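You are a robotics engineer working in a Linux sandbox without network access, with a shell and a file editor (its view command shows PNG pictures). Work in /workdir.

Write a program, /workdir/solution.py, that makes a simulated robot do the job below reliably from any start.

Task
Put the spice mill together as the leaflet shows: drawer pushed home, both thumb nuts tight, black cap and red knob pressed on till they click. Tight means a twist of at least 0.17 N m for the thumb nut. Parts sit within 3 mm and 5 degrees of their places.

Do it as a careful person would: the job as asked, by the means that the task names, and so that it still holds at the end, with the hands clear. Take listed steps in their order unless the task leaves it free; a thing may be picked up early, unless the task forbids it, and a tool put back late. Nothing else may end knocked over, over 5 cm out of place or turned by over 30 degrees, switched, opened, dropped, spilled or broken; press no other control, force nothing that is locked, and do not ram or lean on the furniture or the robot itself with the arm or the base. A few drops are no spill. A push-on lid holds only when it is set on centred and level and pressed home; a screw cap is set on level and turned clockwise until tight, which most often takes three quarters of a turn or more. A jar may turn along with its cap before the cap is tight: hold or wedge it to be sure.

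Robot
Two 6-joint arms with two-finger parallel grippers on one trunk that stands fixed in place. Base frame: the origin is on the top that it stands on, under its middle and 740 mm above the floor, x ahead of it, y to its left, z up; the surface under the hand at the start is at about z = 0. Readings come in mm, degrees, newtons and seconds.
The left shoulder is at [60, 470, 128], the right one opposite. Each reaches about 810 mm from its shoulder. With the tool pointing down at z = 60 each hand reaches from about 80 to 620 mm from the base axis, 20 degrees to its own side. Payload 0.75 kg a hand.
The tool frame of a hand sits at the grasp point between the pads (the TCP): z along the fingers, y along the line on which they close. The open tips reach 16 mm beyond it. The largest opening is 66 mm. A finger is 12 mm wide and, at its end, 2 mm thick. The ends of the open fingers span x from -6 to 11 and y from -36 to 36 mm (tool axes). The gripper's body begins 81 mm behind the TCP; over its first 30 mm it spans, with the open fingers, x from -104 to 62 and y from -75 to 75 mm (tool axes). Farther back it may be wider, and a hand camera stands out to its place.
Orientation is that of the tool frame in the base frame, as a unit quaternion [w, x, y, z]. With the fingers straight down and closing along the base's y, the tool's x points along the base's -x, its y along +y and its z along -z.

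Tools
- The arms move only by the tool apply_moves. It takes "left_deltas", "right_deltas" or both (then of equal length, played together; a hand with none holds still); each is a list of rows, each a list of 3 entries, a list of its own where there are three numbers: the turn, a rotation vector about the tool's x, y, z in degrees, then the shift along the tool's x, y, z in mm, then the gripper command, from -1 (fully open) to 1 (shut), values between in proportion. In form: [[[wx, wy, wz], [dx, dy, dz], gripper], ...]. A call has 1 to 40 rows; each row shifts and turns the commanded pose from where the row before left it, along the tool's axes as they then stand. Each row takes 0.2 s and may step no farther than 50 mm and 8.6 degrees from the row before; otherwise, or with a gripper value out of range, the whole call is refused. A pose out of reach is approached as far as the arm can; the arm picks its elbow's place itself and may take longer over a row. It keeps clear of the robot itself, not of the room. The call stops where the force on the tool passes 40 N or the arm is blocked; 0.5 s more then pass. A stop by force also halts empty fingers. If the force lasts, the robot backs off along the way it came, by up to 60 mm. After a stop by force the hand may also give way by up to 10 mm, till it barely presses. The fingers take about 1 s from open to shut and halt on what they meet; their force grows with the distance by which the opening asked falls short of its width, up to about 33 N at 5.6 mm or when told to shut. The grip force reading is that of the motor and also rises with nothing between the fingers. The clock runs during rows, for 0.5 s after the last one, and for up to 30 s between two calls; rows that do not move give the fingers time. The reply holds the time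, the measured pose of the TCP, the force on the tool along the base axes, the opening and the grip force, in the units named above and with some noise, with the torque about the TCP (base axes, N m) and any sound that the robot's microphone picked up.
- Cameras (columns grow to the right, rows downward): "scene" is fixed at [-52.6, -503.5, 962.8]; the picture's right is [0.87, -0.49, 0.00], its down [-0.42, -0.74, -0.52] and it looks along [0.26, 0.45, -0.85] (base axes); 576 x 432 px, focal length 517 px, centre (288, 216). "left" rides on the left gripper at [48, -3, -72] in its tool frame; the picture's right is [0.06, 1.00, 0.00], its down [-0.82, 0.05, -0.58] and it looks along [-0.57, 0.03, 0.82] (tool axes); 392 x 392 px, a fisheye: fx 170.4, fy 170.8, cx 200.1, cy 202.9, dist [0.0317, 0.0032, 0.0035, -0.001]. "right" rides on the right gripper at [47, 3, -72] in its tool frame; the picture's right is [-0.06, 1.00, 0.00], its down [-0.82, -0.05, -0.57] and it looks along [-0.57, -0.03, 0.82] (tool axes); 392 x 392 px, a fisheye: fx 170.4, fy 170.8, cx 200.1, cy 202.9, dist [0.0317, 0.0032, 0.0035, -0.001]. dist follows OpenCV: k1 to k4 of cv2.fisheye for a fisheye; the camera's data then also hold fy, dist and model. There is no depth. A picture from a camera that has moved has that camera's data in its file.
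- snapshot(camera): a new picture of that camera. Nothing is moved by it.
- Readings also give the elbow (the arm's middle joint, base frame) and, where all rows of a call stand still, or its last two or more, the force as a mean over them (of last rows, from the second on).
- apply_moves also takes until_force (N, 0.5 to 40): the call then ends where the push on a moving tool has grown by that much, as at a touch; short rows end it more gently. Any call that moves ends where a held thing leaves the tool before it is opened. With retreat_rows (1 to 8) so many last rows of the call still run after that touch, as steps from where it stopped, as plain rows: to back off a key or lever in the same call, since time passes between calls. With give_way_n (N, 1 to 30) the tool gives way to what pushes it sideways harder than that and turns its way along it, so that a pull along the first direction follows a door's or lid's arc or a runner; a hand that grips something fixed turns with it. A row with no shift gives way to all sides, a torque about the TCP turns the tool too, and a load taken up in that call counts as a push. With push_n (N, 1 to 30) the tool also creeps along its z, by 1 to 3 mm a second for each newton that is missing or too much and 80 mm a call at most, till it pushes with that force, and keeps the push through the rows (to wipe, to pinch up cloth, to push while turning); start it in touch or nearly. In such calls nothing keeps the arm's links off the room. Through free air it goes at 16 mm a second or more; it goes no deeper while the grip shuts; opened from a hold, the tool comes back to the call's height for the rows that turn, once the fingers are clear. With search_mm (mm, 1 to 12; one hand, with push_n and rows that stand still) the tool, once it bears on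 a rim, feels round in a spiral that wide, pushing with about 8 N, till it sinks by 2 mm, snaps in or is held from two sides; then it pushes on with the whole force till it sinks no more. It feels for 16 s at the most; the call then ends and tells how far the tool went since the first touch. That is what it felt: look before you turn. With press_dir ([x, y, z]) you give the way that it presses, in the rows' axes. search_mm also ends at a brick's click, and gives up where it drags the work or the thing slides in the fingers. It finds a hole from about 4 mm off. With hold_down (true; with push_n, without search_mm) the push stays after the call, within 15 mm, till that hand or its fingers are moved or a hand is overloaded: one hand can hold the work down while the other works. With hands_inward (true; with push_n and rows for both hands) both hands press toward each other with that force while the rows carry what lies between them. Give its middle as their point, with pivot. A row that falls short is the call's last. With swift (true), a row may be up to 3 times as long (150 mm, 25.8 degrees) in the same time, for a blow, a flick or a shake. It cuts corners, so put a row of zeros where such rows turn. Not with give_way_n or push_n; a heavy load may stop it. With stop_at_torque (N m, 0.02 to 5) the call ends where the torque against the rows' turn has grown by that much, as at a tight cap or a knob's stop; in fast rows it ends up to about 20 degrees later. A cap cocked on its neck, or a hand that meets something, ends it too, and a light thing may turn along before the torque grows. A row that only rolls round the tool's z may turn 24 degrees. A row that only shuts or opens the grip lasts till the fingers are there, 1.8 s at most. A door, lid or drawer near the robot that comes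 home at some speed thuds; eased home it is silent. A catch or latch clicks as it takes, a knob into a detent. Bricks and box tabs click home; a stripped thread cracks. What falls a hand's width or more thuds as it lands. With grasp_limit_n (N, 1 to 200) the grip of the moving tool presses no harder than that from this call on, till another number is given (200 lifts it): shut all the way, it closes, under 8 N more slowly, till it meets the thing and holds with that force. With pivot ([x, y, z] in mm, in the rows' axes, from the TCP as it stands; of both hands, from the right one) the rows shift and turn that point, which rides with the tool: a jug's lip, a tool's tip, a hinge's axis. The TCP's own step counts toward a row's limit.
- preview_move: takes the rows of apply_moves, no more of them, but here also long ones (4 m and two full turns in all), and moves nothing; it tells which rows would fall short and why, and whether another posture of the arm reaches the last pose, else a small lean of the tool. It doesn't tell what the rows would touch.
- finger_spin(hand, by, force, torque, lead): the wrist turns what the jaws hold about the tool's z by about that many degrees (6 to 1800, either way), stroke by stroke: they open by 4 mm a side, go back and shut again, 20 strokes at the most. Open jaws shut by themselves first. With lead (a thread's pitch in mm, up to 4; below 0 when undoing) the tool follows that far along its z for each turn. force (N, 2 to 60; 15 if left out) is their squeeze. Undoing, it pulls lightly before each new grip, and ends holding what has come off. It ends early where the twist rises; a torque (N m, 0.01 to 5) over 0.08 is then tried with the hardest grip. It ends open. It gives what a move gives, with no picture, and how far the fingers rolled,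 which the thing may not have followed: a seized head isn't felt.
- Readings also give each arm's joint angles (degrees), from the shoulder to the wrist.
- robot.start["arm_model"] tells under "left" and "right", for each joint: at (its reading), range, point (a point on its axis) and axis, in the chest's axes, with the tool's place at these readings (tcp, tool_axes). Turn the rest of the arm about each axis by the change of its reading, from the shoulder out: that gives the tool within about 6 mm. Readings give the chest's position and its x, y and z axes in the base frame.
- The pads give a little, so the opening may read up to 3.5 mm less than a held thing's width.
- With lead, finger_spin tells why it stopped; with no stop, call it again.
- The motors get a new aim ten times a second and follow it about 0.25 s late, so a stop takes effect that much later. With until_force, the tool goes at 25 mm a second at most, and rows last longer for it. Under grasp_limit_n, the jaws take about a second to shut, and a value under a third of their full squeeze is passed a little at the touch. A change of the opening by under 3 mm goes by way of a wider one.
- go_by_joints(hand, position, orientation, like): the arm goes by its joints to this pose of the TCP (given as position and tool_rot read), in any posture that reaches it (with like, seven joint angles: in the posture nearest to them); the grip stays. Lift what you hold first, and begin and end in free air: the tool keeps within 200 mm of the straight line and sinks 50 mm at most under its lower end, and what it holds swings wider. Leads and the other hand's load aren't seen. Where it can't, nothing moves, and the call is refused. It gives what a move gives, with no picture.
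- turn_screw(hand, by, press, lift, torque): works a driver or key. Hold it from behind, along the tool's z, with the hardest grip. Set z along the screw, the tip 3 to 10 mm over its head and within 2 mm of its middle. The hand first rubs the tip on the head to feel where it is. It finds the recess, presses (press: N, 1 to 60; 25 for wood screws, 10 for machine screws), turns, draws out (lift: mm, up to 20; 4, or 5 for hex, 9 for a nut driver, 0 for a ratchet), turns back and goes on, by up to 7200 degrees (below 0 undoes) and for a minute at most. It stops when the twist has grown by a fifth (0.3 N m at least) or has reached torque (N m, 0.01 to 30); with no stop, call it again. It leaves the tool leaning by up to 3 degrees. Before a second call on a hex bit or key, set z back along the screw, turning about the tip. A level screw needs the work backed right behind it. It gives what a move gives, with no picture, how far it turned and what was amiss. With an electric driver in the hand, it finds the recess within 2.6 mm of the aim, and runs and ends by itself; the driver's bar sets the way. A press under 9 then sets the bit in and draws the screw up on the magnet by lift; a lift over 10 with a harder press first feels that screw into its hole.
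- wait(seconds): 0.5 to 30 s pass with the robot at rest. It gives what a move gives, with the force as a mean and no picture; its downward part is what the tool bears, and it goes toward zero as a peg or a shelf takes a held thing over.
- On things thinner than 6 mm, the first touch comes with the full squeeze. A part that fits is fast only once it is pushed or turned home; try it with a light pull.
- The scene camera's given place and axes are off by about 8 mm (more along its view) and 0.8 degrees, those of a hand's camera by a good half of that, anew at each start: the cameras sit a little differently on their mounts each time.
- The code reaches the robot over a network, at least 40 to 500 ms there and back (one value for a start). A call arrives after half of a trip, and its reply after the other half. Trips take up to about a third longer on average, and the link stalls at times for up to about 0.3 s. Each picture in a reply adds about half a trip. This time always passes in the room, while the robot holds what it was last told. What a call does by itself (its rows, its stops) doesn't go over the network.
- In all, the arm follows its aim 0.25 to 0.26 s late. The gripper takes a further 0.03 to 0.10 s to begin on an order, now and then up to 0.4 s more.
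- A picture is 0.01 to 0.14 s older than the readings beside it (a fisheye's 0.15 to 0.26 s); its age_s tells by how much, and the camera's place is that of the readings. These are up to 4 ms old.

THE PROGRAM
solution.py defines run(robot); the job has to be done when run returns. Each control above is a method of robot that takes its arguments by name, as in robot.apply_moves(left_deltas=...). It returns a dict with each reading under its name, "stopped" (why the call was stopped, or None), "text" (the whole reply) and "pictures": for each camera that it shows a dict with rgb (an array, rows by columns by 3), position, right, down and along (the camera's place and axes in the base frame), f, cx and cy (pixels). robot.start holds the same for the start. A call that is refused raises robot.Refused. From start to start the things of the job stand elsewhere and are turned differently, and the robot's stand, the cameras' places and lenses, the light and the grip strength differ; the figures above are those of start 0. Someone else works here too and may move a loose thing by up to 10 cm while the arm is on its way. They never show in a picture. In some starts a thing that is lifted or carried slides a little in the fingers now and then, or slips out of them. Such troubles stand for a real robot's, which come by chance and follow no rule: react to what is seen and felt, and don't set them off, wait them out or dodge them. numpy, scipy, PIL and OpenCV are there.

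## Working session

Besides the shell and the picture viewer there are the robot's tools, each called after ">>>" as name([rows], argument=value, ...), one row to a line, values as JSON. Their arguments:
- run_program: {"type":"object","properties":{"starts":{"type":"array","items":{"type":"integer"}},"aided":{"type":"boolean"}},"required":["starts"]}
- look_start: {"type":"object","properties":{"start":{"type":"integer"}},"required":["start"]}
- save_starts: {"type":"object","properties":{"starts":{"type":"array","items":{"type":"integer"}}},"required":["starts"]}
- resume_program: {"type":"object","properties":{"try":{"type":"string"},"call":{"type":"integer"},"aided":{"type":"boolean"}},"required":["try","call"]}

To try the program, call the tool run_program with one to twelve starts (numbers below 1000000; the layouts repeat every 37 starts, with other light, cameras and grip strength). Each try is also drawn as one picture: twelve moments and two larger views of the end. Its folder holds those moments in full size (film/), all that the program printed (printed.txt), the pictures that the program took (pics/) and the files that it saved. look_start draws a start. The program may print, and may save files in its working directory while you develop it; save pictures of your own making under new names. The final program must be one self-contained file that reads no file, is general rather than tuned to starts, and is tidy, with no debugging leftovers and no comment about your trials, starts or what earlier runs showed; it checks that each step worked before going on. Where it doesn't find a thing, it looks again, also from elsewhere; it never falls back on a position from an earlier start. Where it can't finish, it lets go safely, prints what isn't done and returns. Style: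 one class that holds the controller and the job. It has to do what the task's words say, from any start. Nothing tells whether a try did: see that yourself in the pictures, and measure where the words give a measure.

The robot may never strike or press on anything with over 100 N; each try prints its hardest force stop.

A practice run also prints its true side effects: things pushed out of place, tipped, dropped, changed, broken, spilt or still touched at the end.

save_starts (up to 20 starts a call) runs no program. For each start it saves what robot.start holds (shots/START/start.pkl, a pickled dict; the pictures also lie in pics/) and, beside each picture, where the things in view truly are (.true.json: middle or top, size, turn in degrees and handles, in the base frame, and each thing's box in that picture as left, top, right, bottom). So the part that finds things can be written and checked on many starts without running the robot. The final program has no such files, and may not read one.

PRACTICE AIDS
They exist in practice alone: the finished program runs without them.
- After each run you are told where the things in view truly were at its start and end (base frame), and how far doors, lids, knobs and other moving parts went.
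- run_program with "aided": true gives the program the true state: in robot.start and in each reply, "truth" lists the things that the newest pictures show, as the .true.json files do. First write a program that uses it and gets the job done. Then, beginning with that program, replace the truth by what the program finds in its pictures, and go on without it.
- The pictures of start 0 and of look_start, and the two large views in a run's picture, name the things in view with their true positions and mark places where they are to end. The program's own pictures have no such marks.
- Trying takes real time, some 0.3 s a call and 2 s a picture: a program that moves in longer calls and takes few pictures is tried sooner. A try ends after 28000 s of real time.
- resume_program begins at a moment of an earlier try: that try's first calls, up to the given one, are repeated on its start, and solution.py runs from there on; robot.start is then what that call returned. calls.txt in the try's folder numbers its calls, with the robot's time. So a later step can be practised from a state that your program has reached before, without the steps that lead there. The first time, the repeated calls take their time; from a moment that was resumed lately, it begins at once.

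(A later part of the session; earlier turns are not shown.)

```bash
cd /workdir && cat src/d_vis.py src/e_hand.py src/f_parts.py
```

```text
# ---------------------------------------------------------------- pictures

def lens_of(picture):
    k = np.asarray(picture.get('dist', np.zeros(4)), float)
    return Record(focal=np.array([picture['f'], picture.get('fy', picture['f'])]), k=k,
                  centre=np.array([picture['cx'], picture['cy']]),
                  fisheye=picture.get('model') == 'fisheye')


def bent(lens, theta):
    if not lens.fisheye:
        return np.tan(np.minimum(theta, 1.5))
    k, t = lens.k, theta * theta
    return theta * (1 + t * (k[0] + t * (k[1] + t * (k[2] + t * k[3]))))


def project(lens, points):
    """Pixels of points given in the camera's frame."""
    r = np.hypot(points[..., 0], points[..., 1]) + 1e-9
    scale = bent(lens, np.minimum(np.arctan2(r, points[..., 2]), 1.7)) / r
    return points[..., :2] * scale[..., None] * lens.focal + lens.centre


def rays(lens, pixels):
    """Unit directions of pixels in the camera's frame."""
    flat = (np.asarray(pixels, float) - lens.centre) / lens.focal
    r = norm(flat, axis=-1, keepdims=True) + 1e-9
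    table = np.linspace(0, 1.5, 600)
    theta = np.interp(r, bent(lens, table), table)
    return np.concatenate([flat / r * np.sin(theta), np.cos(theta)], -1)


def sample(image, pixels):
    """Bilinear values of an image at an array of pixels; zero outside."""
    flat = pixels.reshape(-1, 2).astype(np.float32)
    count = len(flat)
    flat = np.vstack([flat, np.zeros((-count % 512 or 512, 2), np.float32)])
    values = cv2.remap(image, flat.reshape(-1, 512, 2), None, cv2.INTER_LINEAR)
    values = values.reshape(len(flat), -1)[:count]
    return values.reshape(pixels.shape[:-1] + image.shape[2:])


def prepare(picture):
    """A view: a picture's colours and gradients, with its lens."""
    rgb = picture['rgb'].astype(np.float32) / 255
    lab = cv2.cvtColor(rgb, cv2.COLOR_RGB2Lab)
    soft = cv2.GaussianBlur(lab, (0, 0), 0.6)
    gx = cv2.Scharr(soft, cv2.CV_32F, 1, 0) / 32
    gy = cv2.Scharr(soft, cv2.CV_32F, 0, 1) / 32
    tensor = np.dstack([(gx * gx - gy * gy).sum(2), 2 * (gx * gy).sum(2),
                        (gx * gx + gy * gy).sum(2)])
    lens = lens_of(picture)
    rows, columns = np.indices(lab.shape[:2])
    radius = np.hypot(columns - lens.centre[0], rows - lens.centre[1])
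    free = (radius < 192 if lens.fisheye else radius >= 0).astype(np.float32)
    return Record(rgb=rgb, lab=lab, gx=gx, gy=gy, tensor=tensor, lens=lens, free=free, fields={})


def edge_field(view, blur):
    """Edge direction, as a doubled angle, weighted by how clear the edge is."""
    if blur not in view.fields:
        field = view.tensor[..., :2] / (view.tensor[..., 2:] + 4.0) * view.free[..., None]
        view.fields[blur] = cv2.GaussianBlur(field, (0, 0), blur) if blur else field
    return view.fields[blur]


def visible_edges(view, form, place, covers=(), most=None):
    """Edge points and tangents of a shape at a place in the camera's frame that show there."""
    eye = inv(place)[:3, 3]
    points, tangents = edges_seen_from(form, eye)
    if most:
        keep = slice(None, None, 1 + len(points) // most)
    else:
        keep = sample(view.free, project(view.lens, apply(place, points))) > 0.9
    points, tangents = points[keep], tangents[keep]
    keep = ~hidden_by(form, points, eye)
    for other, other_place in covers:
        back = inv(other_place)
        keep[keep] = ~hidden_by(other, apply(back @ place, points[keep]), back[:3, 3])
    return points[keep], tangents[keep]


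def image_normals(lens, points, tangents):
    """Pixels and edge normals for points and tangents in the camera's frame, and how much
    of the tangent's length shows."""
    pixels = project(lens, points)
    along = project(lens, points + 0.1 * tangents) - pixels
    length = norm(along, axis=-1)
    shown = length * norm(points, axis=-1) / (0.1 * lens.focal[0])
    along = along / np.maximum(length, 1e-9)[..., None]
    return pixels, np.stack([along[..., 1], -along[..., 0]], -1), np.minimum(shown, 1)


def edge_support(view, pixels, normals, blur):
    """From -1 to 1: whether the picture has an edge there that runs the same way."""
    field = sample(edge_field(view, blur), pixels)
    nx, ny = normals[..., 0], normals[..., 1]
    return field[..., 0] * (nx * nx - ny * ny) + field[..., 1] * 2 * nx * ny


def outline_scores(view, form, places, blur, covers=()):
    """For a stack of like places in the camera's frame: the edges' support, and their count."""
    points, tangents = visible_edges(view, form, places[0], covers, 150)
    _, normals, shown = image_normals(view.lens, apply(places[0], points),
                                      tangents @ places[0][:3, :3].T)
    pixels = project(view.lens, apply(places, points).astype(np.float32))
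    return (edge_support(view, pixels, normals, blur) @ shown, sample(view.free, pixels) @ shown)


def edge_peaks(view, pixels, normals, reach):
    """Offsets and strengths of the edges that cross each normal within reach."""
    offsets = np.arange(-np.ceil(reach), np.ceil(reach) + 0.1, 0.5)
    at = pixels[:, None] + offsets[:, None] * normals[:, None]
    gx, gy = sample(view.gx, at), sample(view.gy, at)
    nx, ny = normals[:, 0, None, None], normals[:, 1, None, None]
    across = ((gx * nx + gy * ny) ** 2).sum(2)
    along = ((gx * ny - gy * nx) ** 2).sum(2)
    size = np.sqrt(across)
    before, here, after = size[:, :-2], size[:, 1:-1], size[:, 2:]
    where = offsets[1:-1] + 0.25 * (after - before) / np.maximum(2 * here - before - after, 1e-6)
    clear = np.maximum(across - 3 * along, 0) / (across + 3.0) * (size / (size + 6.0)) ** 0.5
    peak = (here > before) & (here >= after)
    return np.where(peak, where, 0), clear[:, 1:-1] * peak * sample(view.free, at)[:, 1:-1]


def fit_edges(items, layout, sigma, reaches=(4, 3, 2, 1.5, 1.2), start=None):
    """Finds the numbers x for which the models' edges best lie on those in the pictures.

    items are (view, shape, covers); layout(x) gives each item's place in its camera's
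    frame, covers are (shape, place) in the same frame, and sigma is the spread of x round zero.
    """
    sigma = np.asarray(sigma, float)
    x = np.zeros(len(sigma)) if start is None else np.array(start, float)
    prior = np.diag(sigma ** -2.0)
    steps = np.diag(np.minimum(sigma, 1.0) * 0.02)
    edges, information, support, counts = None, prior, [], []
    for stage, reach in enumerate(reaches):
        places = layout(x)
        if stage % 2 == 0:
            edges = [visible_edges(view, form, place, covers)
                     for (view, form, covers), place in zip(items, places)]
        moved = [layout(x + step) for step in steps]
        slopes, wheres, strengths, counts = [], [], [], []
        for i, ((view, _, _), (points, tangents)) in enumerate(zip(items, edges)):
            inside = apply(places[i], points)
            pixels, normals, shown = image_normals(view.lens, inside,
                                                   tangents @ places[i][:3, :3].T)
            others = np.array([apply(m[i], points) for m in moved])
            slopes.append(((project(view.lens, others) - pixels) * normals).sum(2).T
                          / np.diag(steps))
            where, strength = edge_peaks(view, pixels, normals, 1.5 * reach + 1)
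            wheres.append(where)
            strengths.append(strength * np.minimum(1, 1.5 * shown)[:, None])
            counts.append(len(points))
        slope, where, strength = np.vstack(slopes), np.vstack(wheres), np.vstack(strengths)
        change = np.zeros(len(x))
        for width in reach * np.array([1.0, 0.8, 0.65, 0.5, 0.5]):
            miss = where - (slope @ change)[:, None]
            liking = strength * np.exp(-0.5 * (miss / width) ** 2)
            support = liking.max(1, initial=0)
            sharp = liking ** 3
            target = (sharp * where).sum(1) / (sharp.sum(1) + 1e-12)
            weight = support / max(0.6, width) ** 2
            information = (slope.T * weight) @ slope + prior
            change = np.linalg.solve(information, slope.T @ (weight * target) - prior @ x)
        x = x + change
    parts = np.split(support, np.cumsum(counts)[:-1])
    return Record(x=x, score=float(support.sum() / (len(support) + 5)), information=information,
                  scores=[float(p.sum() / (len(p) + 5)) for p in parts], counts=counts,
                  oddness=float(x @ prior @ x))


# ---------------------------------------------------------------- the hand

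TIP = 16.0
PAD_X, PAD_Z = 3.5, 10.0
FINGER_LINES = (((8.5, 0, 16), (-1.1, 0, 16), 6), ((-1.1, 0, 16), (-24, 6.33, -47.1), 24),
                ((8.5, 2.28, 16), (16.74, 18.87, -24.1), 16))
FINGER_CORNERS = np.array([(8.5, 0, 16), (-1.1, 0, 16), (8.5, 2.3, 16), (-27, 6.5, -56),
                           (-20, 8, -80), (20, 23, -36), (30, 24, -45), (33, 24, -55),
                           (30, 5, -47), (20, 26, -80)])


def finger_edges(width):
    """The fingers' outline as the hand camera sees it, in the tool's frame."""
    points, tangents = [], []
    for side in (-1, 1):
        for a, b, count in FINGER_LINES:
            a, b = ((np.array(p) + Y * width / 2) * (1, side, 1) for p in (a, b))
            along = (np.arange(count)[:, None] + 0.7) / (count + 0.4)
            points.append(a + along * (b - a))
            tangents.append(np.tile(unit(b - a), (count, 1)))
    return Record(points=np.vstack(points), tangents=np.vstack(tangents), cones=[], solids=[],
                  low=np.zeros(3), high=np.zeros(3))


def mask_fingers(view, mount, width):
    """Marks the fingers and the gripper's body as not free in a hand camera's view."""
    taken = np.zeros(view.free.shape, np.uint8)
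    along = np.linspace(0, 1, 8)[:, None, None, None]
    for side in (-1, 1):
        corners = (FINGER_CORNERS + Y * width / 2) * (1, side, 1)
        filled = (corners[:, None] * along + corners[None] * (1 - along)).reshape(-1, 3)
        pixels = project(view.lens, apply(inv(mount), filled))
        cv2.fillConvexPoly(taken, cv2.convexHull(np.round(pixels).astype(np.int32)), 1)
    taken[335:] = 1
    view.free = view.free * (cv2.dilate(taken, np.ones((5, 5), np.uint8)) == 0)
    view.fields = {}


def find_mount(views, nominal):
    """The camera's true seat on the hand, from views that show the fingers."""
    forms = [finger_edges(view.width) for view in views]
    offsets = np.stack(np.meshgrid(*[np.arange(-13, 14, 1.0)] * 3), -1).reshape(-1, 3)
    score = -0.0002 * (offsets ** 2).sum(1)
    for view, form in zip(views, forms):
        pixels, normals, _ = image_normals(view.lens,
                                           apply(inv(nominal), form.points - offsets[:, None]),
                                           (form.tangents @ nominal[:3, :3])[None])
        score = score + edge_support(view, pixels, normals, 1.0).mean(1)
    found = fit_edges([(view, form, ()) for view, form in zip(views, forms)],
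                      lambda x: [inv(nudge(nominal, x))] * len(views),
                      (12, 12, 12, 1, 1, 1), (2, 1.5, 1.2, 1.2),
                      np.r_[offsets[score.argmax()], 0, 0, 0])
    return nudge(nominal, found.x), found.score


def hand_balls(width):
    """Balls (x, y, z, radius) that fill the hand, in the tool's frame."""
    balls = []
    for z in (14.5, 11, 7, 2, -4, -12, -22, -33, -45, -58, -70):
        back = min(TIP - z, 66)
        radius = min(1.15 + 0.157 * back, 10)
        low, high = -1.1 - 0.363 * back + radius, 8.5 + 0.2 * back - radius
        high += 9 * (z < -40)
        for x in np.linspace(low, high, 2 + int((high - low) / radius / 1.6)):
            balls += [(x, side * (width / 2 + 0.1 * back + radius), z, radius) for side in (-1, 1)]
    balls += [(x, y, -92, 15) for x in (-20, 0, 20) for y in np.linspace(-62, 62, 8)]
    balls += [(x, y, -76, 10) for x in (-14, 14) for y in np.linspace(-60, 60, 7)]
    balls += [(52, 0, -78, 13), (38, 0, -88, 10), (-80, 0, -128, 30), (-50, 0, -130, 22),
              (0, 0, -125, 34), (0, 0, -160, 36), (0, 0, -200, 40)]
    balls = np.array(balls, float)
    balls[:, 3] += 0.04 * np.maximum(-balls[:, 2], 0)
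    return balls


# ---------------------------------------------------------------- the things on the table

STUDS = (-42.0, 42.0)
CRANK_THROW = 69.0
LEAFLET_LEAN = 27.0

MILL = shape([box((-70, 70), (-115, 60), (0, 12)), box((-52, 52), (-52, 52), (12, 80)),
              box((-36, 36), (-52.05, -52), (57, 72)),
              box((-25, 25), (-25, 25), (74, 80), cut=True), rod(18, 52, 74, cut=True),
              box((-29.7, 29.7), (-52, 44), (12, 52), cut=True, mouth=-Y),
              rod(8, 55, 63), rod(4.5, 57, 63, cut=True)]
             + [rod(6, 80, 126, at=(x, 0)) for x in STUDS]
             + [rod(3, 126, 148, at=(x, 0)) for x in STUDS], 5.0, 45)
WORKS_BOARD = shape([box((-120, 120), (-115, 115), (0, 17))], 9.0, 8)
CRANK_BOARD = shape([box((-100, 100), (-80, 80), (0, 10))], 7.0, 8)
LEAFLET = shape([box((-210, 210), (0, 1), (0, 297))], 12.0, 4)

DRAWER = shape([box((-27.7, 27.7), (-33.2, 55.5), (0, 35.5)),
                box((-29.4, 29.4), (-37.7, -33.2), (0, 35.5)),
                box((-23.9, 23.9), (-33.2, 51.8), (3.7, 35.5), cut=True),
                lathe([(-55, 4.5), (-52.3, 7.4), (-37.7, 3.2)], at=(0, 18.5), axis=1)], 4.0, 45)
RING = shape([rod(17, 0, 8), box((-24, 24), (-24, 24), (8, 14)), rod(18.5, 14, 26),
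              rod(15, 0, 26, cut=True)], 3.0)
SPINDLE = shape([rod(4, 0, 8.5), lathe([(8.5, 13), (21, 13), (36.6, 6)]), rod(4.1, 36.6, 95.3),
                 box((-3, 3), (-3, 3), (95.3, 110.6)), rod(2.6, 110.6, 121)], 2.5)
HOPPER = shape([lathe([(0, 22.4), (10.5, 22.4), (27, 28.3), (45.5, 29)]),
                lathe([(0, 20.2), (10.5, 20.2), (27, 26.3), (45.5, 27.4)], cut=True)], 3.5, 60)
BRIDGE = shape([box((-54, 54), (-11, 11), (0, 8)), rod(4.4, 0, 8, cut=True)]
               + [rod(3.4, 0, 8, at=(x, 0), cut=True) for x in STUDS], 3.0)
NUT = shape([rod(7, 0, 5), rod(12.3, 5, 14), rod(3, 0, 14, cut=True)], 2.0)
SPACER = shape([rod(9, 0, 17.5), rod(4.4, 0, 17.5, cut=True)], 2.0)
CRANK = shape([rod(10.5, 0, 15.5), box((0, CRANK_THROW), (-7.3, 7.3), (0, 4.7)),
               rod(7.3, 0, 4.7, at=(CRANK_THROW, 0)), rod(3.5, 4.7, 20.5, at=(CRANK_THROW, 0)),
               box((-3.2, 3.2), (-3.2, 3.2), (0, 15.5), cut=True)], 2.5)
KNOB = shape([lathe([(0, 9), (16, 9), (21, 12), (30.3, 12.6), (36, 8)])], 2.2)
CAP = shape([rod(8, 0, 14), lathe([(14, 6), (16, 1)], edges=False)], 1.8)

MILL_BULK = shape([box((-54, 54), (-54, 54), (0, 82), edges=False),
                   box((-56, 56), (-28, 28), (82, 150), edges=False)], probes=8)
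POLE = shape([rod(55, 0, 90, edges=False), rod(32, 90, 900, edges=False)])
ARM_BASE = shape([rod(105, 0, 25, edges=False), rod(75, 25, 170, edges=False)])
UNSURVEYED = shape([box((100, 900), (-900, 900), (0, 150), edges=False),
                    box((520, 900), (-900, 900), (0, 270), edges=False)])


def part_list():
    """The parts in the leaflet's order.

    seat is the part's place on the mill, and period the turn after which it fits again.
    It is held at grip, where it is width wide, with the hand turned by a multiple of
    grip_step from grip_yaw. stops are the heights over the seat at which it meets something.
    """
    def part(name, form, seat, period, grip, width, stops, grip_yaw=0, grip_step=15):
        return Record(name=name, form=form, seat=shift(*seat), period=period, stops=stops,
                      grip=np.array(grip, float), width=width, grip_yaw=grip_yaw,
                      grip_step=grip_step, place=None, held=None, seated=False)

    return [part('drawer', DRAWER, (0, -14.3, 12), 360, (0, -14, 22), 55.4, (), 90, 180),
            part('ring burr', RING, (0, 0, 67), 90, (0, 0, 22.5), 37, (50, 14)),
            part('spindle', SPINDLE, (0, 0, 56.5), 90, (0, 0, 101), 6, (35.5,), 0, 90),
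            part('hopper', HOPPER, (0, 0, 81), 0, (0, 0, 38), 57.5, (97.5, 12)),
            part('bridge', BRIDGE, (0, 0, 128), 180, (0, 0, 4), 22, (49.5, 20), 0, 180),
            part('thumb nut', NUT, (STUDS[0], 0, 136), 0, (0, 0, 9.5), 24.6, (12,)),
            part('thumb nut', NUT, (STUDS[1], 0, 136), 0, (0, 0, 9.5), 24.6, (12,)),
            part('spacer', SPACER, (0, 0, 136), 0, (0, 0, 11), 18, (41.5,)),
            part('crank', CRANK, (0, 0, 152), 360, (0, 0, 10), 21, (25.5,), 0, 180),
            part('red knob', KNOB, (CRANK_THROW, 0, 156.7), 0, (0, 0, 26), 24.6, (16,)),
            part('black cap', CAP, (0, 0, 167.5), 0, (0, 0, 9), 16, (10,))]


def opening_for(part):
    return min(max(part.width + 15, 24), 66)
```

```bash
cd /workdir && cat src/g_move.py
```

```text
# ---------------------------------------------------------------- the controller

FRICTION = np.array([0.15, 0.6, 0.36, 0.17, 0.2, 0.08])
TAKE_UP = np.array([0.8, 1.2, 0.9, 0.7, 0.7, 0.6])
RUN_UP = 14.0
GROUND_STEP = 3.0
GROUND = np.stack(np.meshgrid(np.arange(40, 620, GROUND_STEP), np.arange(-560, 620, GROUND_STEP),
                              [0.0], indexing='ij'), -1)[:, :, 0]
APPROACH = 45.0
LEANS = (0, 10, 20, 30, 40, -10, -20, -30)
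DRAWER_ENTRY, DRAWER_LEFT_OUT = 99.0, 54.0
PARK = (290, 480, 270, 0, 0)
SURVEY = ((310, 430, 210, 0, 0), (440, 420, 200, 0, 0), (430, 260, 200, -15, 5),
          (310, 250, 200, -20, 0), (190, 270, 200, -70, 0), (210, 80, 210, -75, 10),
          (400, 110, 200, 0, 10), (340, 130, 210, -45, 30))


class Trouble(Exception):
    """A step did not work out; its message says why."""


class MillAssembler:
    """Drives both arms, keeps track of the things on the table and builds the mill."""

    def __init__(self, robot):
        self.robot = robot
        self.arms = [self.new_arm('left', 1), self.new_arm('right', -1)]
        self.fixtures = {'unsurveyed': Record(form=UNSURVEYED, place=pose())}
        self.parts = part_list()
        self.views = []
        self.random = np.random.default_rng(0)

    def new_arm(self, name, side):
        start = self.robot.start
        arm = Record(name=name, side=side, shoulder=np.array([60.0, 470.0 * side, 128.0]),
                     offsets=np.zeros(6), base=pose(), grip=-1.0, holding=None, sense=np.ones(6))
        self.read(arm, start)
        arm.aim = arm.q + self.sag(arm, arm.q)
        picture = start['pictures'][name]
        axes = Rotation.from_matrix(np.array([picture[k] for k in ('right', 'down', 'along')]).T)
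        arm.mount = (inv(arm_chain(arm.shoulder, arm.q)[2])
                     @ pose(picture['position'], axes.as_matrix()))
        return arm

    # ------------------------------------------------------------ readings and kinematics

    @staticmethod
    def read(arm, reply):
        mirror = np.array([-arm.side, 1, 1, -arm.side, 1, -arm.side])
        arm.q = np.delete(reply[arm.name + '_joint angles'], 2) * mirror
        w, x, y, z = reply[arm.name + '_tool_rot']
        tool = pose(reply[arm.name + '_position'], Rotation.from_quat([x, y, z, w]).as_matrix())
        q = solve_arm(arm.shoulder, tool)
        if q is not None and np.abs(q - arm.q).max() < 1:
            arm.q = (arm.q + q) / 2
        arm.width = reply[arm.name + '_width']
        arm.force = np.array(reply[arm.name + '_wrist_force'])

    @staticmethod
    def sag(arm, q):
        """How far the joints' aims lie from the joints when they bear the arm's weight."""
        elbow, wrist, tool = arm_chain(np.zeros(3), q)
        elbow, wrist, tip = (np.hypot(p[..., 0], p[..., 1]) for p in (elbow, wrist, tool[..., 3]))
        weight = 0.6 * wrist + 0.4 * tip
        return np.stack([0 * tip, -0.0021 * weight, -0.0013 * (weight - elbow), 0 * tip,
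                         -0.002 * (tip - wrist), 0 * tip], -1)

    @staticmethod
    def tool_at(arm, q=None):
        """Where the tool truly is, as far as the calibration knows."""
        return arm.base @ arm_chain(arm.shoulder, (arm.q if q is None else q) + arm.offsets)[2]

    @staticmethod
    def joints_for(arm, tool, spare=0.0):
        """Joint readings that put the tool there, or None; spare keeps off the limits."""
        q = solve_arm(arm.shoulder, inv(arm.base) @ tool)
        if q is None:
            return None
        q = q - arm.offsets
        return q if np.all((q > JOINT_LOW + spare) & (q < JOINT_HIGH - spare)) else None

    # ------------------------------------------------------------ keeping clear

    def obstacles(self, arm, but=()):
        things = list(self.fixtures.values()) + self.parts
        found = [(thing.form, thing.place) for thing in things
                 if thing.place is not None and not any(thing is other for other in but)]
        return found + [(POLE, pose()), (ARM_BASE, shift(*arm.shoulder[:2]))]

    def clearance(self, arm, q, width, but=(), load=None):
        """For each row of joints, the least gap between the arm with its load and the room."""
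        elbow, wrist, tool = arm_chain(arm.shoulder, q + arm.offsets)
        balls = hand_balls(width)
        if load is not None:
            balls = np.vstack([balls, np.c_[load, np.zeros(len(load))]])
        forearm = np.stack([wrist + (elbow - wrist) * k for k in (0.2, 0.4, 0.6)], 1)
        centres = apply(arm.base, np.concatenate([apply(tool, balls[:, :3]), forearm], 1))
        radii = np.r_[balls[:, 3], 40, 40, 40]
        gaps = np.minimum(centres[..., 2] - radii, 40)
        for form, place in self.obstacles(arm, but):
            near = norm(centres - apply(place, form.middle), axis=-1) - radii < form.reach + 40
            if near.any():
                gap = -depth_in_shape(form, apply(inv(place), centres[near]))
                gaps[near] = np.minimum(gaps[near], gap - radii[np.nonzero(near)[1]])
        return gaps.min(1)

    def route(self, arm, goal):
        """Joint waypoints to the goal that keep well clear of everything, or None."""
        part = arm.holding
        load = None if part is None else apply(part.held, part.form.points[::4])
        ends = np.array([arm.q, goal])
        end_tips = self.tool_at(arm, ends)[:, :3, 3]
        end_gaps = self.clearance(arm, ends, arm.width, [part], load)

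        def clear(way):
            path = self.in_steps(way, 2.0)
            tips = self.tool_at(arm, path)[:, None, :3, 3]
            need = end_gaps - 1.5 + 0.2 * norm((tips - end_tips) * (1, 1, 0.2), axis=2)
            gaps = self.clearance(arm, path, arm.width, [part], load)
            return np.all(gaps >= np.minimum(need.min(1), 22))

        if clear(ends):
            return [goal]
        outs, ins = ([way for way in self.ways_out(arm, q) if clear(way)] for q in ends)
        ways = [out + back[::-1] for out in outs for back in ins]
        ways.sort(key=lambda way: norm(np.diff(way, axis=0)[:, :3], axis=1).sum())
        return next((way[1:] for way in ways[:400] if clear(way)), None)

    def ways_out(self, arm, q):
        """Straight ways up and aside from a posture, as joint waypoints."""
        tool = self.tool_at(arm, q)
        out = (tool[:3, 3] - arm.shoulder) * (1, 1, 0)
        inward = 360 * unit(out) - out
        offsets = [pull * inward + rise * Z for pull in (0, 0.4, 0.9) for rise in (40, 90, 150, 220)]
        offsets += [rot(Z * yaw) @ (70, 0, rise) for yaw in range(0, 360, 45) for rise in (5, 60)]
        yield [q]
        for offset in offsets:
            way = [self.joints_for(arm, shift(*offset * k) @ tool) for k in (0.25, 0.6, 1)]
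            if not any(point is None for point in way):
                yield [q] + way

    @staticmethod
    def in_steps(way, most):
        legs = [np.linspace(a, b, 2 + int(np.abs(b - a).max() / most))[1:]
                for a, b in zip(way, way[1:])]
        return np.vstack([way[0]] + legs)

    # ------------------------------------------------------------ moving

    def send(self, arm, steps, **options):
        """Plays steps of the commanded pose; says why the robot stopped, if it did."""
        rows = [[rotvec(step).tolist(), step[:3, 3].tolist(), arm.grip] for step in steps]
        for first in range(0, len(rows), 40):
            reply = self.robot.apply_moves(**{arm.name + '_deltas': rows[first:first + 40]},
                                           **options)
            self.read(arm, reply)
            if reply['stopped']:
                break
        return reply

    def steps_along(self, arm, way, stride):
        """Steps that take the joints along these waypoints, aiming ahead of their friction."""
        path = self.in_steps(way, 1.0)
        sags = self.sag(arm, path)
        lag, aims = arm.aim - path[0] - sags[0], [arm.aim]
        for q, move, sag in zip(path[1:], np.diff(path, axis=0), sags[1:]):
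            taken_up = np.sign(move) * np.maximum(FRICTION, np.sign(move) * lag)
            lag = lag + (taken_up - lag) * np.minimum(1, np.abs(move) / 0.08)
            aims.append(q + sag + lag)
        aims = self.in_steps(aims, 0.5)
        poses = arm_chain(arm.shoulder, aims)[2]
        steps = inv(poses[:-1]) @ poses[1:]
        cost = np.cumsum(np.r_[0, np.maximum(norm(steps[:, :3, 3], axis=1) / stride,
                                             norm(rotvec(steps), axis=1) / 8.0) + 1e-9])
        marks = np.linspace(0, cost[-1], int(np.ceil(cost[-1])) + 1)
        poses = arm_chain(arm.shoulder, np.array([np.interp(marks, cost, a) for a in aims.T]).T)[2]
        arm.aim = aims[-1]
        return list(inv(poses[:-1]) @ poses[1:])

    def follow(self, arm, way, stride=44.0, **options):
        way = [arm.q] + list(way)
        path = self.in_steps(way, 1.0)
        reply = self.send(arm, self.steps_along(arm, way, stride) + [pose()], **options)
        self.anchor_aim(arm, reply, arm.q - path[max(0, len(path) - 8)])
        return reply

    def anchor_aim(self, arm, reply, moved):
        """The aim of a joint that has just slid lies one friction ahead of it."""
        rest, slid = arm.q + self.sag(arm, arm.q), np.abs(moved) > 0.25
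        if reply['stopped']:
            arm.aim = arm.q
        else:
            arm.aim = rest + np.where(slid, np.sign(moved) * FRICTION,
                                      np.clip(arm.aim - rest, -FRICTION - 0.3, FRICTION + 0.3))

    def travel(self, arm, tool):
        goal = self.joints_for(arm, tool)
        way = None if goal is None else self.route(arm, goal)
        if way is None:
            raise Trouble('no clear way for the %s hand' % arm.name)
        if self.follow(arm, way)['stopped']:
            raise Trouble('the %s hand met something on its way' % arm.name)

    def line_to(self, arm, tool):
        here = self.tool_at(arm)
        count = 1 + int(norm((tool - here)[:3, 3]) / 8 + norm(rotvec(inv(here) @ tool)) / 4)
        way = [self.joints_for(arm, between(here, tool, (k + 1) / count)) for k in range(count)]
        if any(q is None for q in way):
            raise Trouble('the %s hand cannot reach there' % arm.name)
        return way

    def glide(self, arm, tool, stride=20.0, **options):
        return self.follow(arm, self.line_to(arm, tool), stride, **options)

    def reach(self, arm, tool, onward, within=0.7, point=(0, 0, 10)):
        """Comes to a pose with every joint turning the way it will when the hand goes onward.

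        That takes up the joints' friction and play alike each time.
        """
        way = self.line_to(arm, shift(*-RUN_UP * onward) @ tool)
        goal = self.line_to(arm, tool)[-1]
        run = goal - way[-1]
        arm.sense = np.where(np.abs(run) > 0.25, np.sign(run), arm.sense)
        way[-1] = goal - arm.sense * np.maximum(np.abs(run), TAKE_UP)
        for _ in range(3):
            steps = self.steps_along(arm, [arm.q] + way, 25) + [pose()]
            reply = self.send(arm, steps + self.steps_along(arm, [way[-1], goal], 8) + [pose()])
            self.anchor_aim(arm, reply, arm.sense)
            if reply['stopped']:
                raise Trouble('the %s hand met something' % arm.name)
            miss = apply(self.tool_at(arm), point) - apply(tool, point)
            self.note('   reach', miss)
            if norm(miss - 0.7 * (miss @ onward) * onward) < within:
                break
            way = way[-1:]

    def go_on(self, arm, tool, stride=5.0, **options):
        """Goes on from where reach ended, without turning a joint back by a little."""
        way = np.array(self.line_to(arm, tool))
        back = (way[-1] - arm.q) * arm.sense
        held = (back < 0) & (back > -0.15)
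        way[:, held] = arm.q[held]
        return self.follow(arm, way, stride, **options)

    def stand(self, arm, x, y, z, yaw, lean):
        """Goes to a pose that is given for the left hand, mirrored for the right one."""
        self.travel(arm, pose((x, y * arm.side, z), hand_rotation(yaw * arm.side, lean)))

    def set_opening(self, arm, width, **options):
        arm.grip = float(np.clip(1 - width / 33, -1, 1))
        return self.send(arm, [pose()], **options)

    def look(self, arm):
        """A view from the hand's camera, with the fingers masked."""
        view = prepare(self.robot.snapshot(camera=arm.name)['pictures'][arm.name])
        view.arm, view.q, view.width, view.sightings = arm, arm.q, arm.width, {}
        view.camera = self.tool_at(arm) @ arm.mount
        mask_fingers(view, arm.mount, arm.width)
        return view
```

```bash
cd /workdir && cat src/h_survey.py src/i_find.py
```

```text
    # ------------------------------------------------------------ surveying the table

    def tones(self, views, points, sharpness=10):
        """Lightness, redness and yellowness at points of the table, against its own grey."""
        total, weights = 0.0, 1e-9
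        for view in views:
            inside = apply(inv(view.camera), points).astype(np.float32)
            pixels = project(view.lens, inside)
            weight = sample(view.free, pixels) * (200 / norm(inside, axis=-1)) ** sharpness
            total = total + sample(view.rgb, pixels) / view.arm.grey * weight[..., None]
            weights = weights + weight
        r, g, b = np.moveaxis(total / weights[..., None], -1, 0) + 0.03
        tone = np.stack([(r + g + b) / 3, (r - g) / (r + g), (g - b) / (g + b)], -1)
        return np.where(weights[..., None] > 1e-6, tone, (1, 0, 0))

    @staticmethod
    def table_grey(views):
        colours = []
        for view in views:
            inside = apply(inv(view.camera), GROUND[::3, ::3].reshape(-1, 3))
            pixels = project(view.lens, inside)
            near = (sample(view.free, pixels) > 0.9) & (norm(inside, axis=1) < 380)
            colours.append(sample(view.rgb, pixels[near]))
        colours = np.vstack(colours)
        plain = np.ptp(colours, axis=1) < 0.3 * colours.max(1) - 0.02
        return np.median(colours[plain], axis=0)

    @staticmethod
    def best_rectangle(mask, form, yaws):
        """Where the shape's footprint best covers a mask of the ground grid."""
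        span = np.arange(-60, 61) * GROUND_STEP
        window = np.stack(np.meshgrid(span, span, [form.middle[2]], indexing='ij'), -1)[:, :, 0]
        found = []
        for yaw in yaws:
            gap = np.maximum(*np.moveaxis(np.abs(window @ rot(Z * yaw))[..., :2]
                                          - (form.high - form.low)[:2] / 2, -1, 0))
            kernel = (gap < 0) / (gap < 0).sum() - ((gap > 0) & (gap < 25)) / (gap < 25).sum() * 2
            score = cv2.filter2D(mask.astype(np.float32), -1, kernel, borderType=cv2.BORDER_CONSTANT)
            at = np.unravel_index(score.argmax(), score.shape)
            found.append((score[at], pose(GROUND[at], rot(Z * yaw)) @ shift(*-form.middle[:2])))
        return max(found, key=lambda entry: entry[0])

    def covers(self, camera, but=()):
        """The tall things that may hide others, in a camera's frame."""
        things = [self.fixtures.get('mill')] + [part for part in self.parts if part.seated]
        return [(thing.form, inv(camera) @ thing.place) for thing in things
                if thing is not None and not any(thing is other for other in but)]

    def support(self, views, form, places, blur, covered=False):
        """How well the pictures' edges bear out each of a stack of like places."""
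        total, count = 0.0, 12.0
        for view in views:
            covers = self.covers(view.camera) if covered else ()
            score, seen = outline_scores(view, form, inv(view.camera) @ places, blur, covers)
            total, count = total + score, count + 0.5 * (seen + seen.max())
        return total / count

    def home_in(self, views, form, place, spread, blur, tries=500):
        """Random search round a place, narrowing; spread is for shifts and turns."""
        for scale in (1.0, 0.55, 0.3):
            steps = self.random.normal(size=(tries, 6)) * spread * scale
            steps[0] = 0
            middle, turns = apply(place, form.middle), rot(steps[:, 3:])
            places = pose(middle + steps[:, :3] - turns @ middle, turns) @ place
            scores = self.support(views, form, places, round(max(0.7, blur * scale), 1))
            place = places[scores.argmax()]
        return place, scores.max()

    @staticmethod
    def nearest_views(views, point, count):
        """The views that show a point best."""
        def worth(view):
            inside = apply(inv(view.camera), point + 25 * np.vstack([np.eye(3), -np.eye(3)]))
            return np.mean(sample(view.free, project(view.lens, inside)) / norm(inside, axis=1))
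        return [view for view in sorted(views, key=worth, reverse=True)[:count] if worth(view) > 0]

    def sight(self, view, thing, slack):
        """Measures where a fixture lies in one view, for the calibration."""
        view.sightings.pop(thing.name, None)
        place, form = thing.place, thing.form
        if len(visible_edges(view, form, inv(view.camera) @ place)[0]) < 50:
            return
        if slack > 3:
            place, _ = self.home_in([view], form, place, slack * np.array([1, 1, .6, .12, .12, .2]),
                                    1.5 + slack / 6, 900)
        place = inv(view.camera) @ place
        found = fit_edges([(view, form, self.covers(view.camera, [thing]))],
                          lambda x: [nudge(place, x, form.middle)], (8, 8, 8, 3, 3, 3))
        if found.score > 0.22 and found.counts[0] >= 50:
            view.sightings[thing.name] = (nudge(place, found.x, form.middle), found.information)

    def calibrate(self):
        """Fits the arms' joint offsets and seats, and the fixtures' places, to all sightings."""
        names = list(self.fixtures)
        starts = [self.fixtures[name].place for name in names]
        seen = [(view, names.index(name), *sighting)
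                for view in self.views for name, sighting in view.sightings.items()]
        middles = np.array([self.fixtures[names[k]].form.middle for _, k, _, _ in seen])[:, None]
        measured = np.array([place for _, _, place, _ in seen])
        weights = []
        for (view, _, _, information), middle in zip(seen, apply(measured, middles)[:, 0]):
            lever = middle - apply(inv(view.arm.mount), -WRIST_TO_TCP * Z)
            play = np.vstack([np.radians(np.cross(np.eye(3), lever)).T, np.eye(3)]) * 0.4
            spread = 2 * np.linalg.inv(information) + play @ play.T + np.diag([.3] * 3 + [.01] * 3)
            weights.append(np.linalg.cholesky(np.linalg.inv(spread)).T)
        sigma = np.r_[np.tile((1, 1, 1, 2.2, 2.2, 2.2, 3, 3, 2, 0.3, 0.3), 2),
                      np.tile((200, 200, 50), len(names))]

        def misfit(x):
            for arm, values in zip(self.arms, x[:22].reshape(2, 11)):
                arm.offsets = values[:6]
                arm.base = shift(*values[6:9]) @ turn((*values[9:], 0), arm.shoulder)
            for name, start, (dx, dy, yaw) in zip(names, starts, x[22:].reshape(-1, 3)):
                self.fixtures[name].place = nudge(start, (dx, dy, 0, 0, 0, yaw))
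            for arm in self.arms:
                views = [view for view in self.views if view.arm is arm]
                for view, tool in zip(views, self.tool_at(arm, np.array([v.q for v in views]))):
                    view.camera = tool @ arm.mount
            model = (inv(np.array([view.camera for view, *_ in seen]))
                     @ np.array([self.fixtures[names[k]].place for _, k, _, _ in seen]))
            errors = np.c_[(apply(model, middles) - apply(measured, middles))[:, 0],
                           rotvec(model @ inv(measured))]
            errors = (np.array(weights) @ errors[..., None])[..., 0]
            errors *= (1 + (errors ** 2).sum(1, keepdims=True) / 10) ** -0.4
            return np.r_[errors.ravel(), x / sigma]

        guess = np.zeros(len(sigma))
        guess[:22] = np.concatenate([
            np.r_[arm.offsets, apply(arm.base, arm.shoulder) - arm.shoulder, rotvec(arm.base)[:2]]
            for arm in self.arms])
        errors = misfit(least_squares(misfit, guess, x_scale=sigma, max_nfev=25, ftol=1e-4).x)
        return np.sqrt((errors[:6 * len(seen)].reshape(-1, 6) ** 2).sum(1))

    def find_fixtures(self):
        """Finds the boards, the mill and the leaflet in the survey, and calibrates on them."""
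        light, red, yellow = np.moveaxis(self.tones(self.views, GROUND + 12 * Z), -1, 0)
        wood = (yellow > 0.1) & (light > 0.7)
        self.fixtures = {}
        for name, form, side in (('works board', WORKS_BOARD, 1), ('crank board', CRANK_BOARD, -1)):
            _, place = self.best_rectangle(wood & (GROUND[..., 1] * side > 40), form,
                                           range(-135, -44, 3))
            self.add_fixture(name, form, place, 12)
        self.calibrate()
        dark = (light < 0.7) & (np.abs(GROUND[..., 1]) < 280)
        _, place = self.best_rectangle(dark, MILL, range(0, 180, 10))
        centre = apply(place, MILL.middle * (1, 1, 0))
        self.add_fixture('mill', MILL, self.best_stance(
            MILL, [pose(centre, rot(Z * yaw)) @ shift(*-MILL.middle[:2]) for yaw in range(0, 360, 8)],
            28), 8)
        self.calibrate()
        stances = [pose((x, y, 0), rot(Z * yaw) @ rot(-X * LEAFLET_LEAN))
                   for x in (400, 460, 520) for y in range(-90, 211, 60) for yaw in (-93, -90, -87, -84)]
        self.add_fixture('leaflet', LEAFLET, self.best_stance(LEAFLET, stances, 30), 0)
        for view in self.views:
            for thing in self.fixtures.values():
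                self.sight(view, thing, 4)
        return self.calibrate()

    def add_fixture(self, name, form, place, slack):
        self.fixtures[name] = thing = Record(name=name, form=form, place=place)
        for view in self.nearest_views(self.views, apply(place, form.middle), 7 * (slack > 0)):
            self.sight(view, thing, slack)

    def scan(self, views, form, places, reach, step, blur=2.0):
        """Slides each of these places about on the table; gives scores and places, best first."""
        span = np.arange(-reach, reach + 0.1, step)
        slides = pose(np.stack(np.meshgrid(span, span, [0]), -1).reshape(-1, 3))
        slides = slides[np.argsort(norm(slides[:, :3, 3], axis=1))]
        found = []
        for place in places:
            scores = self.support(views, form, slides @ place, blur)
            found.append((scores.max(), slides[scores.argmax()] @ place))
        return sorted(found, key=lambda entry: -entry[0])

    def best_stance(self, form, places, reach):
        """The best of these upright places of a fixture."""
        middle = np.mean([apply(place, form.middle * (1, 1, 0)) for place in places], axis=0)
        views = self.nearest_views(self.views, middle, 5)
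        found = [self.home_in(views, form, place, np.array([3, 3, 0, 0, 0, 3]), 2.0, 200)
                 for _, place in self.scan(views, form, places, reach, 4)[:5]]
        return max(found, key=lambda entry: entry[1])[0]

    def survey(self):
        for arm in self.arms:
            self.stand(arm, *PARK)
        for arm in self.arms:
            first = prepare(self.robot.start['pictures'][arm.name])
            first.width = self.robot.start[arm.name + '_width']
            self.set_opening(arm, 20)
            second = prepare(self.robot.snapshot(camera=arm.name)['pictures'][arm.name])
            second.width = arm.width
            arm.mount, _ = find_mount([first, second], arm.mount)
            self.set_opening(arm, 66)
            for stance in SURVEY:
                self.stand(arm, *stance)
                self.views.append(self.look(arm))
            self.stand(arm, *PARK)
            arm.grey = self.table_grey(self.views[-len(SURVEY):])
        self.find_fixtures()

    # ------------------------------------------------------------ finding the parts

    def floor_at(self, points):
        """The height of the table, a board or the mill's plate under the points."""
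        floor = np.zeros(np.shape(points)[:-1])
        for name in ('works board', 'crank board', 'mill'):
            thing = self.fixtures[name]
            slab = thing.form.solids[0]
            flat = apply(inv(thing.place), np.multiply(points, (1, 1, 0)) + Z * 5)
            floor = np.where(depth_in(slab, flat) > 0, slab.high[2], floor)
        return floor

    def spots(self, views):
        """Points over the table round which the pictures' edges run in many directions."""
        points = GROUND + (self.floor_at(GROUND) + 12)[..., None] * Z
        total, weights = 0.0, 1e-9
        for view in views:
            strength = view.tensor[..., 2] / (view.tensor[..., 2] + 4.0) * view.free
            busy = cv2.GaussianBlur(strength, (0, 0), 3.5) - norm(edge_field(view, 3.5), axis=2)
            inside = apply(inv(view.camera), points).astype(np.float32)
            pixels = project(view.lens, inside)
            distance = norm(inside, axis=-1)
            weight = sample(view.free, pixels) * (200 / distance) ** 6 * (distance < 420)
            weight[hidden_by(MILL_BULK, apply(inv(self.fixtures['mill'].place), points.reshape(-1, 3)),
                             (inv(self.fixtures['mill'].place) @ view.camera)[:3, 3]).reshape(weight.shape)] = 0
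            total, weights = total + sample(busy, pixels) * weight, weights + weight
        busy = cv2.GaussianBlur(total / weights, (0, 0), 1.2)
        busy[apply(inv(self.fixtures['leaflet'].place), points)[..., 1] > -12] = 0
        busy[norm(points[..., :2], axis=-1) < 70] = 0
        peaks = (busy == cv2.dilate(busy, np.ones((7, 7)))) & (busy > 0.04)
        self.busy = busy
        return points[peaks][np.argsort(-busy[peaks])]

    def resting(self, form, point, rotation):
        """The shape with this rotation, set down with its middle over the point."""
        place = pose(point, rotation) @ shift(*-form.middle)
        return shift(z=self.floor_at(point) - apply(place, form.points)[:, 2].min()) @ place

    def stances(self, part, point, fallen):
        """The ways in which a part may stand or lie round a point."""
        step = 12 if part.form.reach > 45 else 18
        tilts = [(0, range(0, part.period or 1, step))]
        if fallen:
            tilts += [(90, range(0, 360, 24)), (180, range(0, part.period or 1, step))]
        return [self.resting(part.form, point, rot(Z * yaw) @ rot(Y * tilt))
                for tilt, yaws in tilts for yaw in yaws]

    def tone_of(self, views, form, place):
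        return np.median(self.tones(views, apply(place, form.core), 4), axis=0)

    def polish(self, views, part, place):
        """Fits a rough place of a part to the pictures; gives its score and the place."""
        form = part.form
        place, _ = self.home_in(views, form, place, np.array([3, 3, 4, 9, 9, 6]), 2.0, 400)
        backs = [inv(view.camera) for view in views]
        found = fit_edges([(view, form, ()) for view in views],
                          lambda x: [back @ nudge(place, x, form.middle) for back in backs],
                          (4, 4, 3, 8, 8, 8), (2.5, 2, 1.5))
        return found.score, nudge(place, found.x, form.middle)
```

```bash
cd /workdir && cat src/j_plan.py src/k_pick.py src/l_fit.py
```

```text
    # ------------------------------------------------------------ choosing a grasp

    def posture_costs(self, arm, tools, backs, width, but=()):
        """How awkward and how tight each pose of the tool is, with the way back from it."""
        costs, rows, joints = np.full(len(tools), np.inf), [], []
        for row in np.flatnonzero(tools[:, 2, 2] < -0.6):
            near = self.joints_for(arm, tools[row], 3.0)
            far = None if near is None else self.joints_for(arm, backs[row], 3.0)
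            if far is not None and np.abs(far - near).max() < 60:
                rows.append(row)
                joints.append([near, (2 * near + far) / 3, far])
        if rows:
            q = np.array(joints)
            gaps = self.clearance(arm, q.reshape(-1, 6), width, but).reshape(-1, 3).min(1)
            awkward = (np.maximum(q[..., 2] - 135, 0) / 12 + np.maximum(q[..., 4] - 108, 0) / 8
                       + np.maximum(25 - q[..., 4], 0) / 8 + np.maximum(35 - q[..., 2], 0) / 8
                       + np.maximum(np.abs(q[..., 5]) - 140, 0) / 20) ** 2
            tight = 0.5 * np.maximum(3.5 - gaps, 0) ** 2 + 0.05 * np.maximum(12 - gaps, 0)
            costs[rows] = np.where(gaps > 0.2, awkward.max(1) + tight, np.inf)
        return costs + (np.degrees(np.arccos(np.clip(-tools[:, 2, 2], -1, 1))) / 25) ** 2

    @staticmethod
    def grasps(part, leans):
        """Poses of the tool in the part's frame."""
        return np.array([pose(part.grip, hand_rotation(yaw, lean)) @ shift(-PAD_X, 0, -PAD_Z)
                         for lean in leans
                         for yaw in range(part.grip_yaw, part.grip_yaw + 360, part.grip_step)])

    def pick_costs(self, arm, part, place, grasps):
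        tools = place @ grasps
        kept, part.place = part.place, place
        costs = self.posture_costs(arm, tools, tools @ shift(z=-APPROACH), opening_for(part))
        part.place = kept
        return costs + (tools[:, 2, 1] / 0.25) ** 2

    def put_costs(self, arm, part, goals, entries, grasps):
        """For each goal of the part and each grasp; entries are where the part comes from."""
        tools, backs = ((np.array(a)[:, None] @ grasps).reshape(-1, 4, 4) for a in (goals, entries))
        _, first, index = np.unique(np.round(tools.reshape(-1, 16) + 0.00123, 2), axis=0,
                                    return_index=True, return_inverse=True)
        costs = self.posture_costs(arm, tools[first], backs[first], part.width + 7, [part])
        return costs[index].reshape(len(goals), -1)

    def seat_goals(self, part):
        """The ways that the part may sit on the mill, and where each one is entered."""
        mill = self.fixtures['mill'].place
        if part.form is DRAWER:
            return ([mill @ part.seat @ shift(y=-DRAWER_LEFT_OUT)],
                    [mill @ part.seat @ shift(0, -DRAWER_ENTRY, 6)])
        goals = [mill @ part.seat @ turn(Z * yaw) for yaw in range(0, 360, part.period or 15)]
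        return goals, [goal @ shift(z=part.stops[0] + 12) for goal in goals]

    def best_move(self, part, place, goals, entries, leans, arms=None):
        """The cheapest arm, grasp and goal for taking the part from a place to one of the goals."""
        best = Record(cost=np.inf)
        for arm in arms or self.arms:
            grasps = self.grasps(part, leans)
            picks = self.pick_costs(arm, part, place, grasps)
            grasps, picks = grasps[np.isfinite(picks)], picks[np.isfinite(picks)]
            if len(picks):
                costs = self.put_costs(arm, part, goals, entries, grasps) + picks
                goal, grasp = np.unravel_index(costs.argmin(), costs.shape)
                if costs.min() < best.cost:
                    best = Record(cost=costs.min(), arm=arm, grasp=grasps[grasp], goal=goals[goal])
        return best

    # ------------------------------------------------------------ measuring close up

    def level(self, place):
        """The place with its tilt taken out."""
        return pose(place[:3, 3], rot(swing(place[:3, 2], Z)) @ place[:3, :3])

    def refit(self, part, views, spread, tilt):
        """Fits a part that lies on the table to pictures; says how well it fits."""
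        form, place = part.form, part.place
        if spread > 2:
            sigma = np.array([spread, spread, 1.5, tilt, tilt, 4 * (part.period > 0)])
            place, _ = self.home_in(views, form, place, sigma, 1.0 + spread / 3)
        backs = [inv(view.camera) for view in views]
        start = np.r_[apply(place, form.middle) - apply(part.place, form.middle),
                      rotvec(place @ inv(part.place))]
        found = fit_edges([(view, form, self.covers(view.camera)) for view in views],
                          lambda x: [back @ nudge(part.place, x, form.middle) for back in backs],
                          (3 * spread, 3 * spread, 1.5, tilt, tilt, 10), (3, 2, 1.5, 1.2, 1.2), start)
        part.place = nudge(part.place, found.x, form.middle)
        return found.score

    def fit_held(self, view, part, slack):
        """Measures how the part lies in the fingers; says how well it fits."""
        back, held = inv(view.arm.mount), part.held
        sigma = np.array([slack, 0.5, slack, 1.0, 1.5 * slack, 1.5])
        start = np.zeros(6)
        if slack > 1:
            seen = Record(**{**vars(view), 'camera': view.arm.mount})
            place, _ = self.home_in([seen], part.form, held, 0.7 * sigma, 2.5)
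            start = np.r_[apply(place, part.grip) - apply(held, part.grip), rotvec(place @ inv(held))]
        found = fit_edges([(view, part.form, ())], lambda x: [back @ nudge(held, x, part.grip)],
                          sigma, (3, 2, 1.5, 1.2, 1.2), start)
        part.held = nudge(held, found.x, part.grip)
        return found.score

    def move_mill(self, place):
        self.fixtures['mill'].place = place
        for part in self.parts:
            if part.seated:
                part.place = place @ part.sits

    def fit_mill(self, view, slack):
        """Measures where the mill lies as seen from this hand; says how well it fits."""
        mill, back, held = self.fixtures['mill'], inv(view.camera), view.arm.holding
        things = [(MILL, pose())] + [(p.form, p.sits) for p in self.parts if p.seated]
        top, start = np.array([0, 0, 110.0]), np.zeros(6)
        if slack > 3:
            place, _ = self.home_in([view], MILL, mill.place,
                                    slack * np.array([1, 1, .6, .15, .15, .2]), 1.5 + slack / 3, 700)
            start = np.r_[apply(place, top) - apply(mill.place, top), rotvec(place @ inv(mill.place))]
        covers = [(form, back @ nudge(mill.place, start, top) @ sits) for form, sits in things]
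        if held is not None:
            covers.append((held.form, inv(view.arm.mount) @ held.held))
        found = fit_edges([(view, form, covers[:k] + covers[k + 1:])
                           for k, (form, _) in enumerate(things)],
                          lambda x: back @ nudge(mill.place, x, top) @ np.array([s for _, s in things]),
                          slack * np.array([2, 2, 2, .5, .5, .7]), (4, 3, 2, 1.5, 1.2, 1.2), start)
        self.move_mill(nudge(mill.place, found.x, top))
        return found.score

    # ------------------------------------------------------------ picking up

    def pick(self, arm, part, grasp):
        for other in self.arms:
            if other is not arm:
                self.park(other)
        self.set_opening(arm, opening_for(part))
        self.travel(arm, part.place @ grasp @ shift(z=-APPROACH))
        tilt = 1.0 if tilt_of(part.place) < 5 else 4.0
        self.note('far', self.refit(part, [self.look(arm)], 5, tilt), part)
        for _ in range(3):
            tool = part.place @ grasp
            self.reach(arm, tool @ shift(z=-18), tool[:3, 2], 1.2)
            self.note('near', self.refit(part, [self.look(arm)], 3, tilt), part)
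            if norm(apply(inv(self.tool_at(arm)) @ part.place, part.grip)[:2] - (PAD_X, 0)) < 1.3:
                break
        self.go_on(arm, part.place @ grasp, until_force=12)
        self.note('at', self.refit(part, [self.look(arm)], 2, tilt), part)
        place = part.place
        held = inv(self.tool_at(arm)) @ place
        self.set_opening(arm, 0)
        self.note('shut', arm.width, part)
        held[1, 3] -= apply(held, part.grip)[1]
        part.held, part.place, arm.holding = held, None, part
        self.glide(arm, shift(z=30) @ self.tool_at(arm), 10)
        if arm.width < part.width - 4:
            arm.holding, part.place = None, place
            raise Trouble('the %s slipped out' % part.name)
        self.note('held', self.fit_held(self.look(arm), part, 2.0), part)

    def park(self, arm):
        x, y, z = PARK[:3]
        if norm(self.tool_at(arm)[:3, 3] - (x, y * arm.side, z)) > 40:
            self.stand(arm, *PARK)

    def release(self, arm, part):
        self.set_opening(arm, part.width + 9)
        part.place, arm.holding = self.tool_at(arm) @ part.held, None
        return part.place

    # ------------------------------------------------------------ fitting parts on

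    def measure(self, arm, part, goal, slack=2.0):
        """Looks where the held part is; gives its pose against a goal in the mill's frame."""
        view = self.look(arm)
        a = self.fit_held(view, part, 1.0)
        b = self.fit_mill(view, slack)
        miss = inv(self.fixtures['mill'].place @ goal) @ self.tool_at(arm) @ part.held
        self.note('measure', (a, b, miss[:3, 3], rotvec(miss)), part)
        return miss

    def align(self, arm, part, goal, within=0.6, onward=-Z):
        """Brings the held part to a place given in the mill's frame, checking by eye."""
        mill = self.fixtures['mill']
        for _ in range(3):
            self.reach(arm, mill.place @ goal @ inv(part.held), onward, 1.2, part.held[:3, 3])
            miss = self.measure(arm, part, goal)
            if norm(miss[:2, 3]) < within and norm(rotvec(miss)) < 1.8:
                return

    def lower(self, arm, part, goal):
        mill = self.fixtures['mill']
        for _ in range(3):
            self.go_on(arm, mill.place @ goal @ shift(z=-3) @ inv(part.held), until_force=7)
            miss = self.measure(arm, part, goal)
            if miss[2, 3] < 2:
                return
            self.send(arm, [pose()] * 2, push_n=8, search_mm=3,
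                      press_dir=(-self.tool_at(arm)[2, :3]).tolist())
            arm.aim = arm.q
            if self.measure(arm, part, goal)[2, 3] < 2:
                return
        raise Trouble('the %s does not go down' % part.name)

    def bring(self, arm, part, goal):
        mill = self.fixtures['mill']
        self.travel(arm, mill.place @ goal @ shift(z=part.stops[0] + 14) @ inv(part.held))
        self.measure(arm, part, goal, 5)
        for stop in part.stops:
            self.align(arm, part, goal @ shift(z=stop + 3), 0.6 if part.width < 30 else 0.9)

    def leave(self, arm, part):
        mill = self.fixtures['mill']
        part.sits, part.seated = inv(mill.place) @ self.release(arm, part), True
        self.glide(arm, shift(z=30) @ self.tool_at(arm), 10)
        self.fit_mill(self.look(arm), 3)
        self.note('left', part.sits[:3, 3], part)
```

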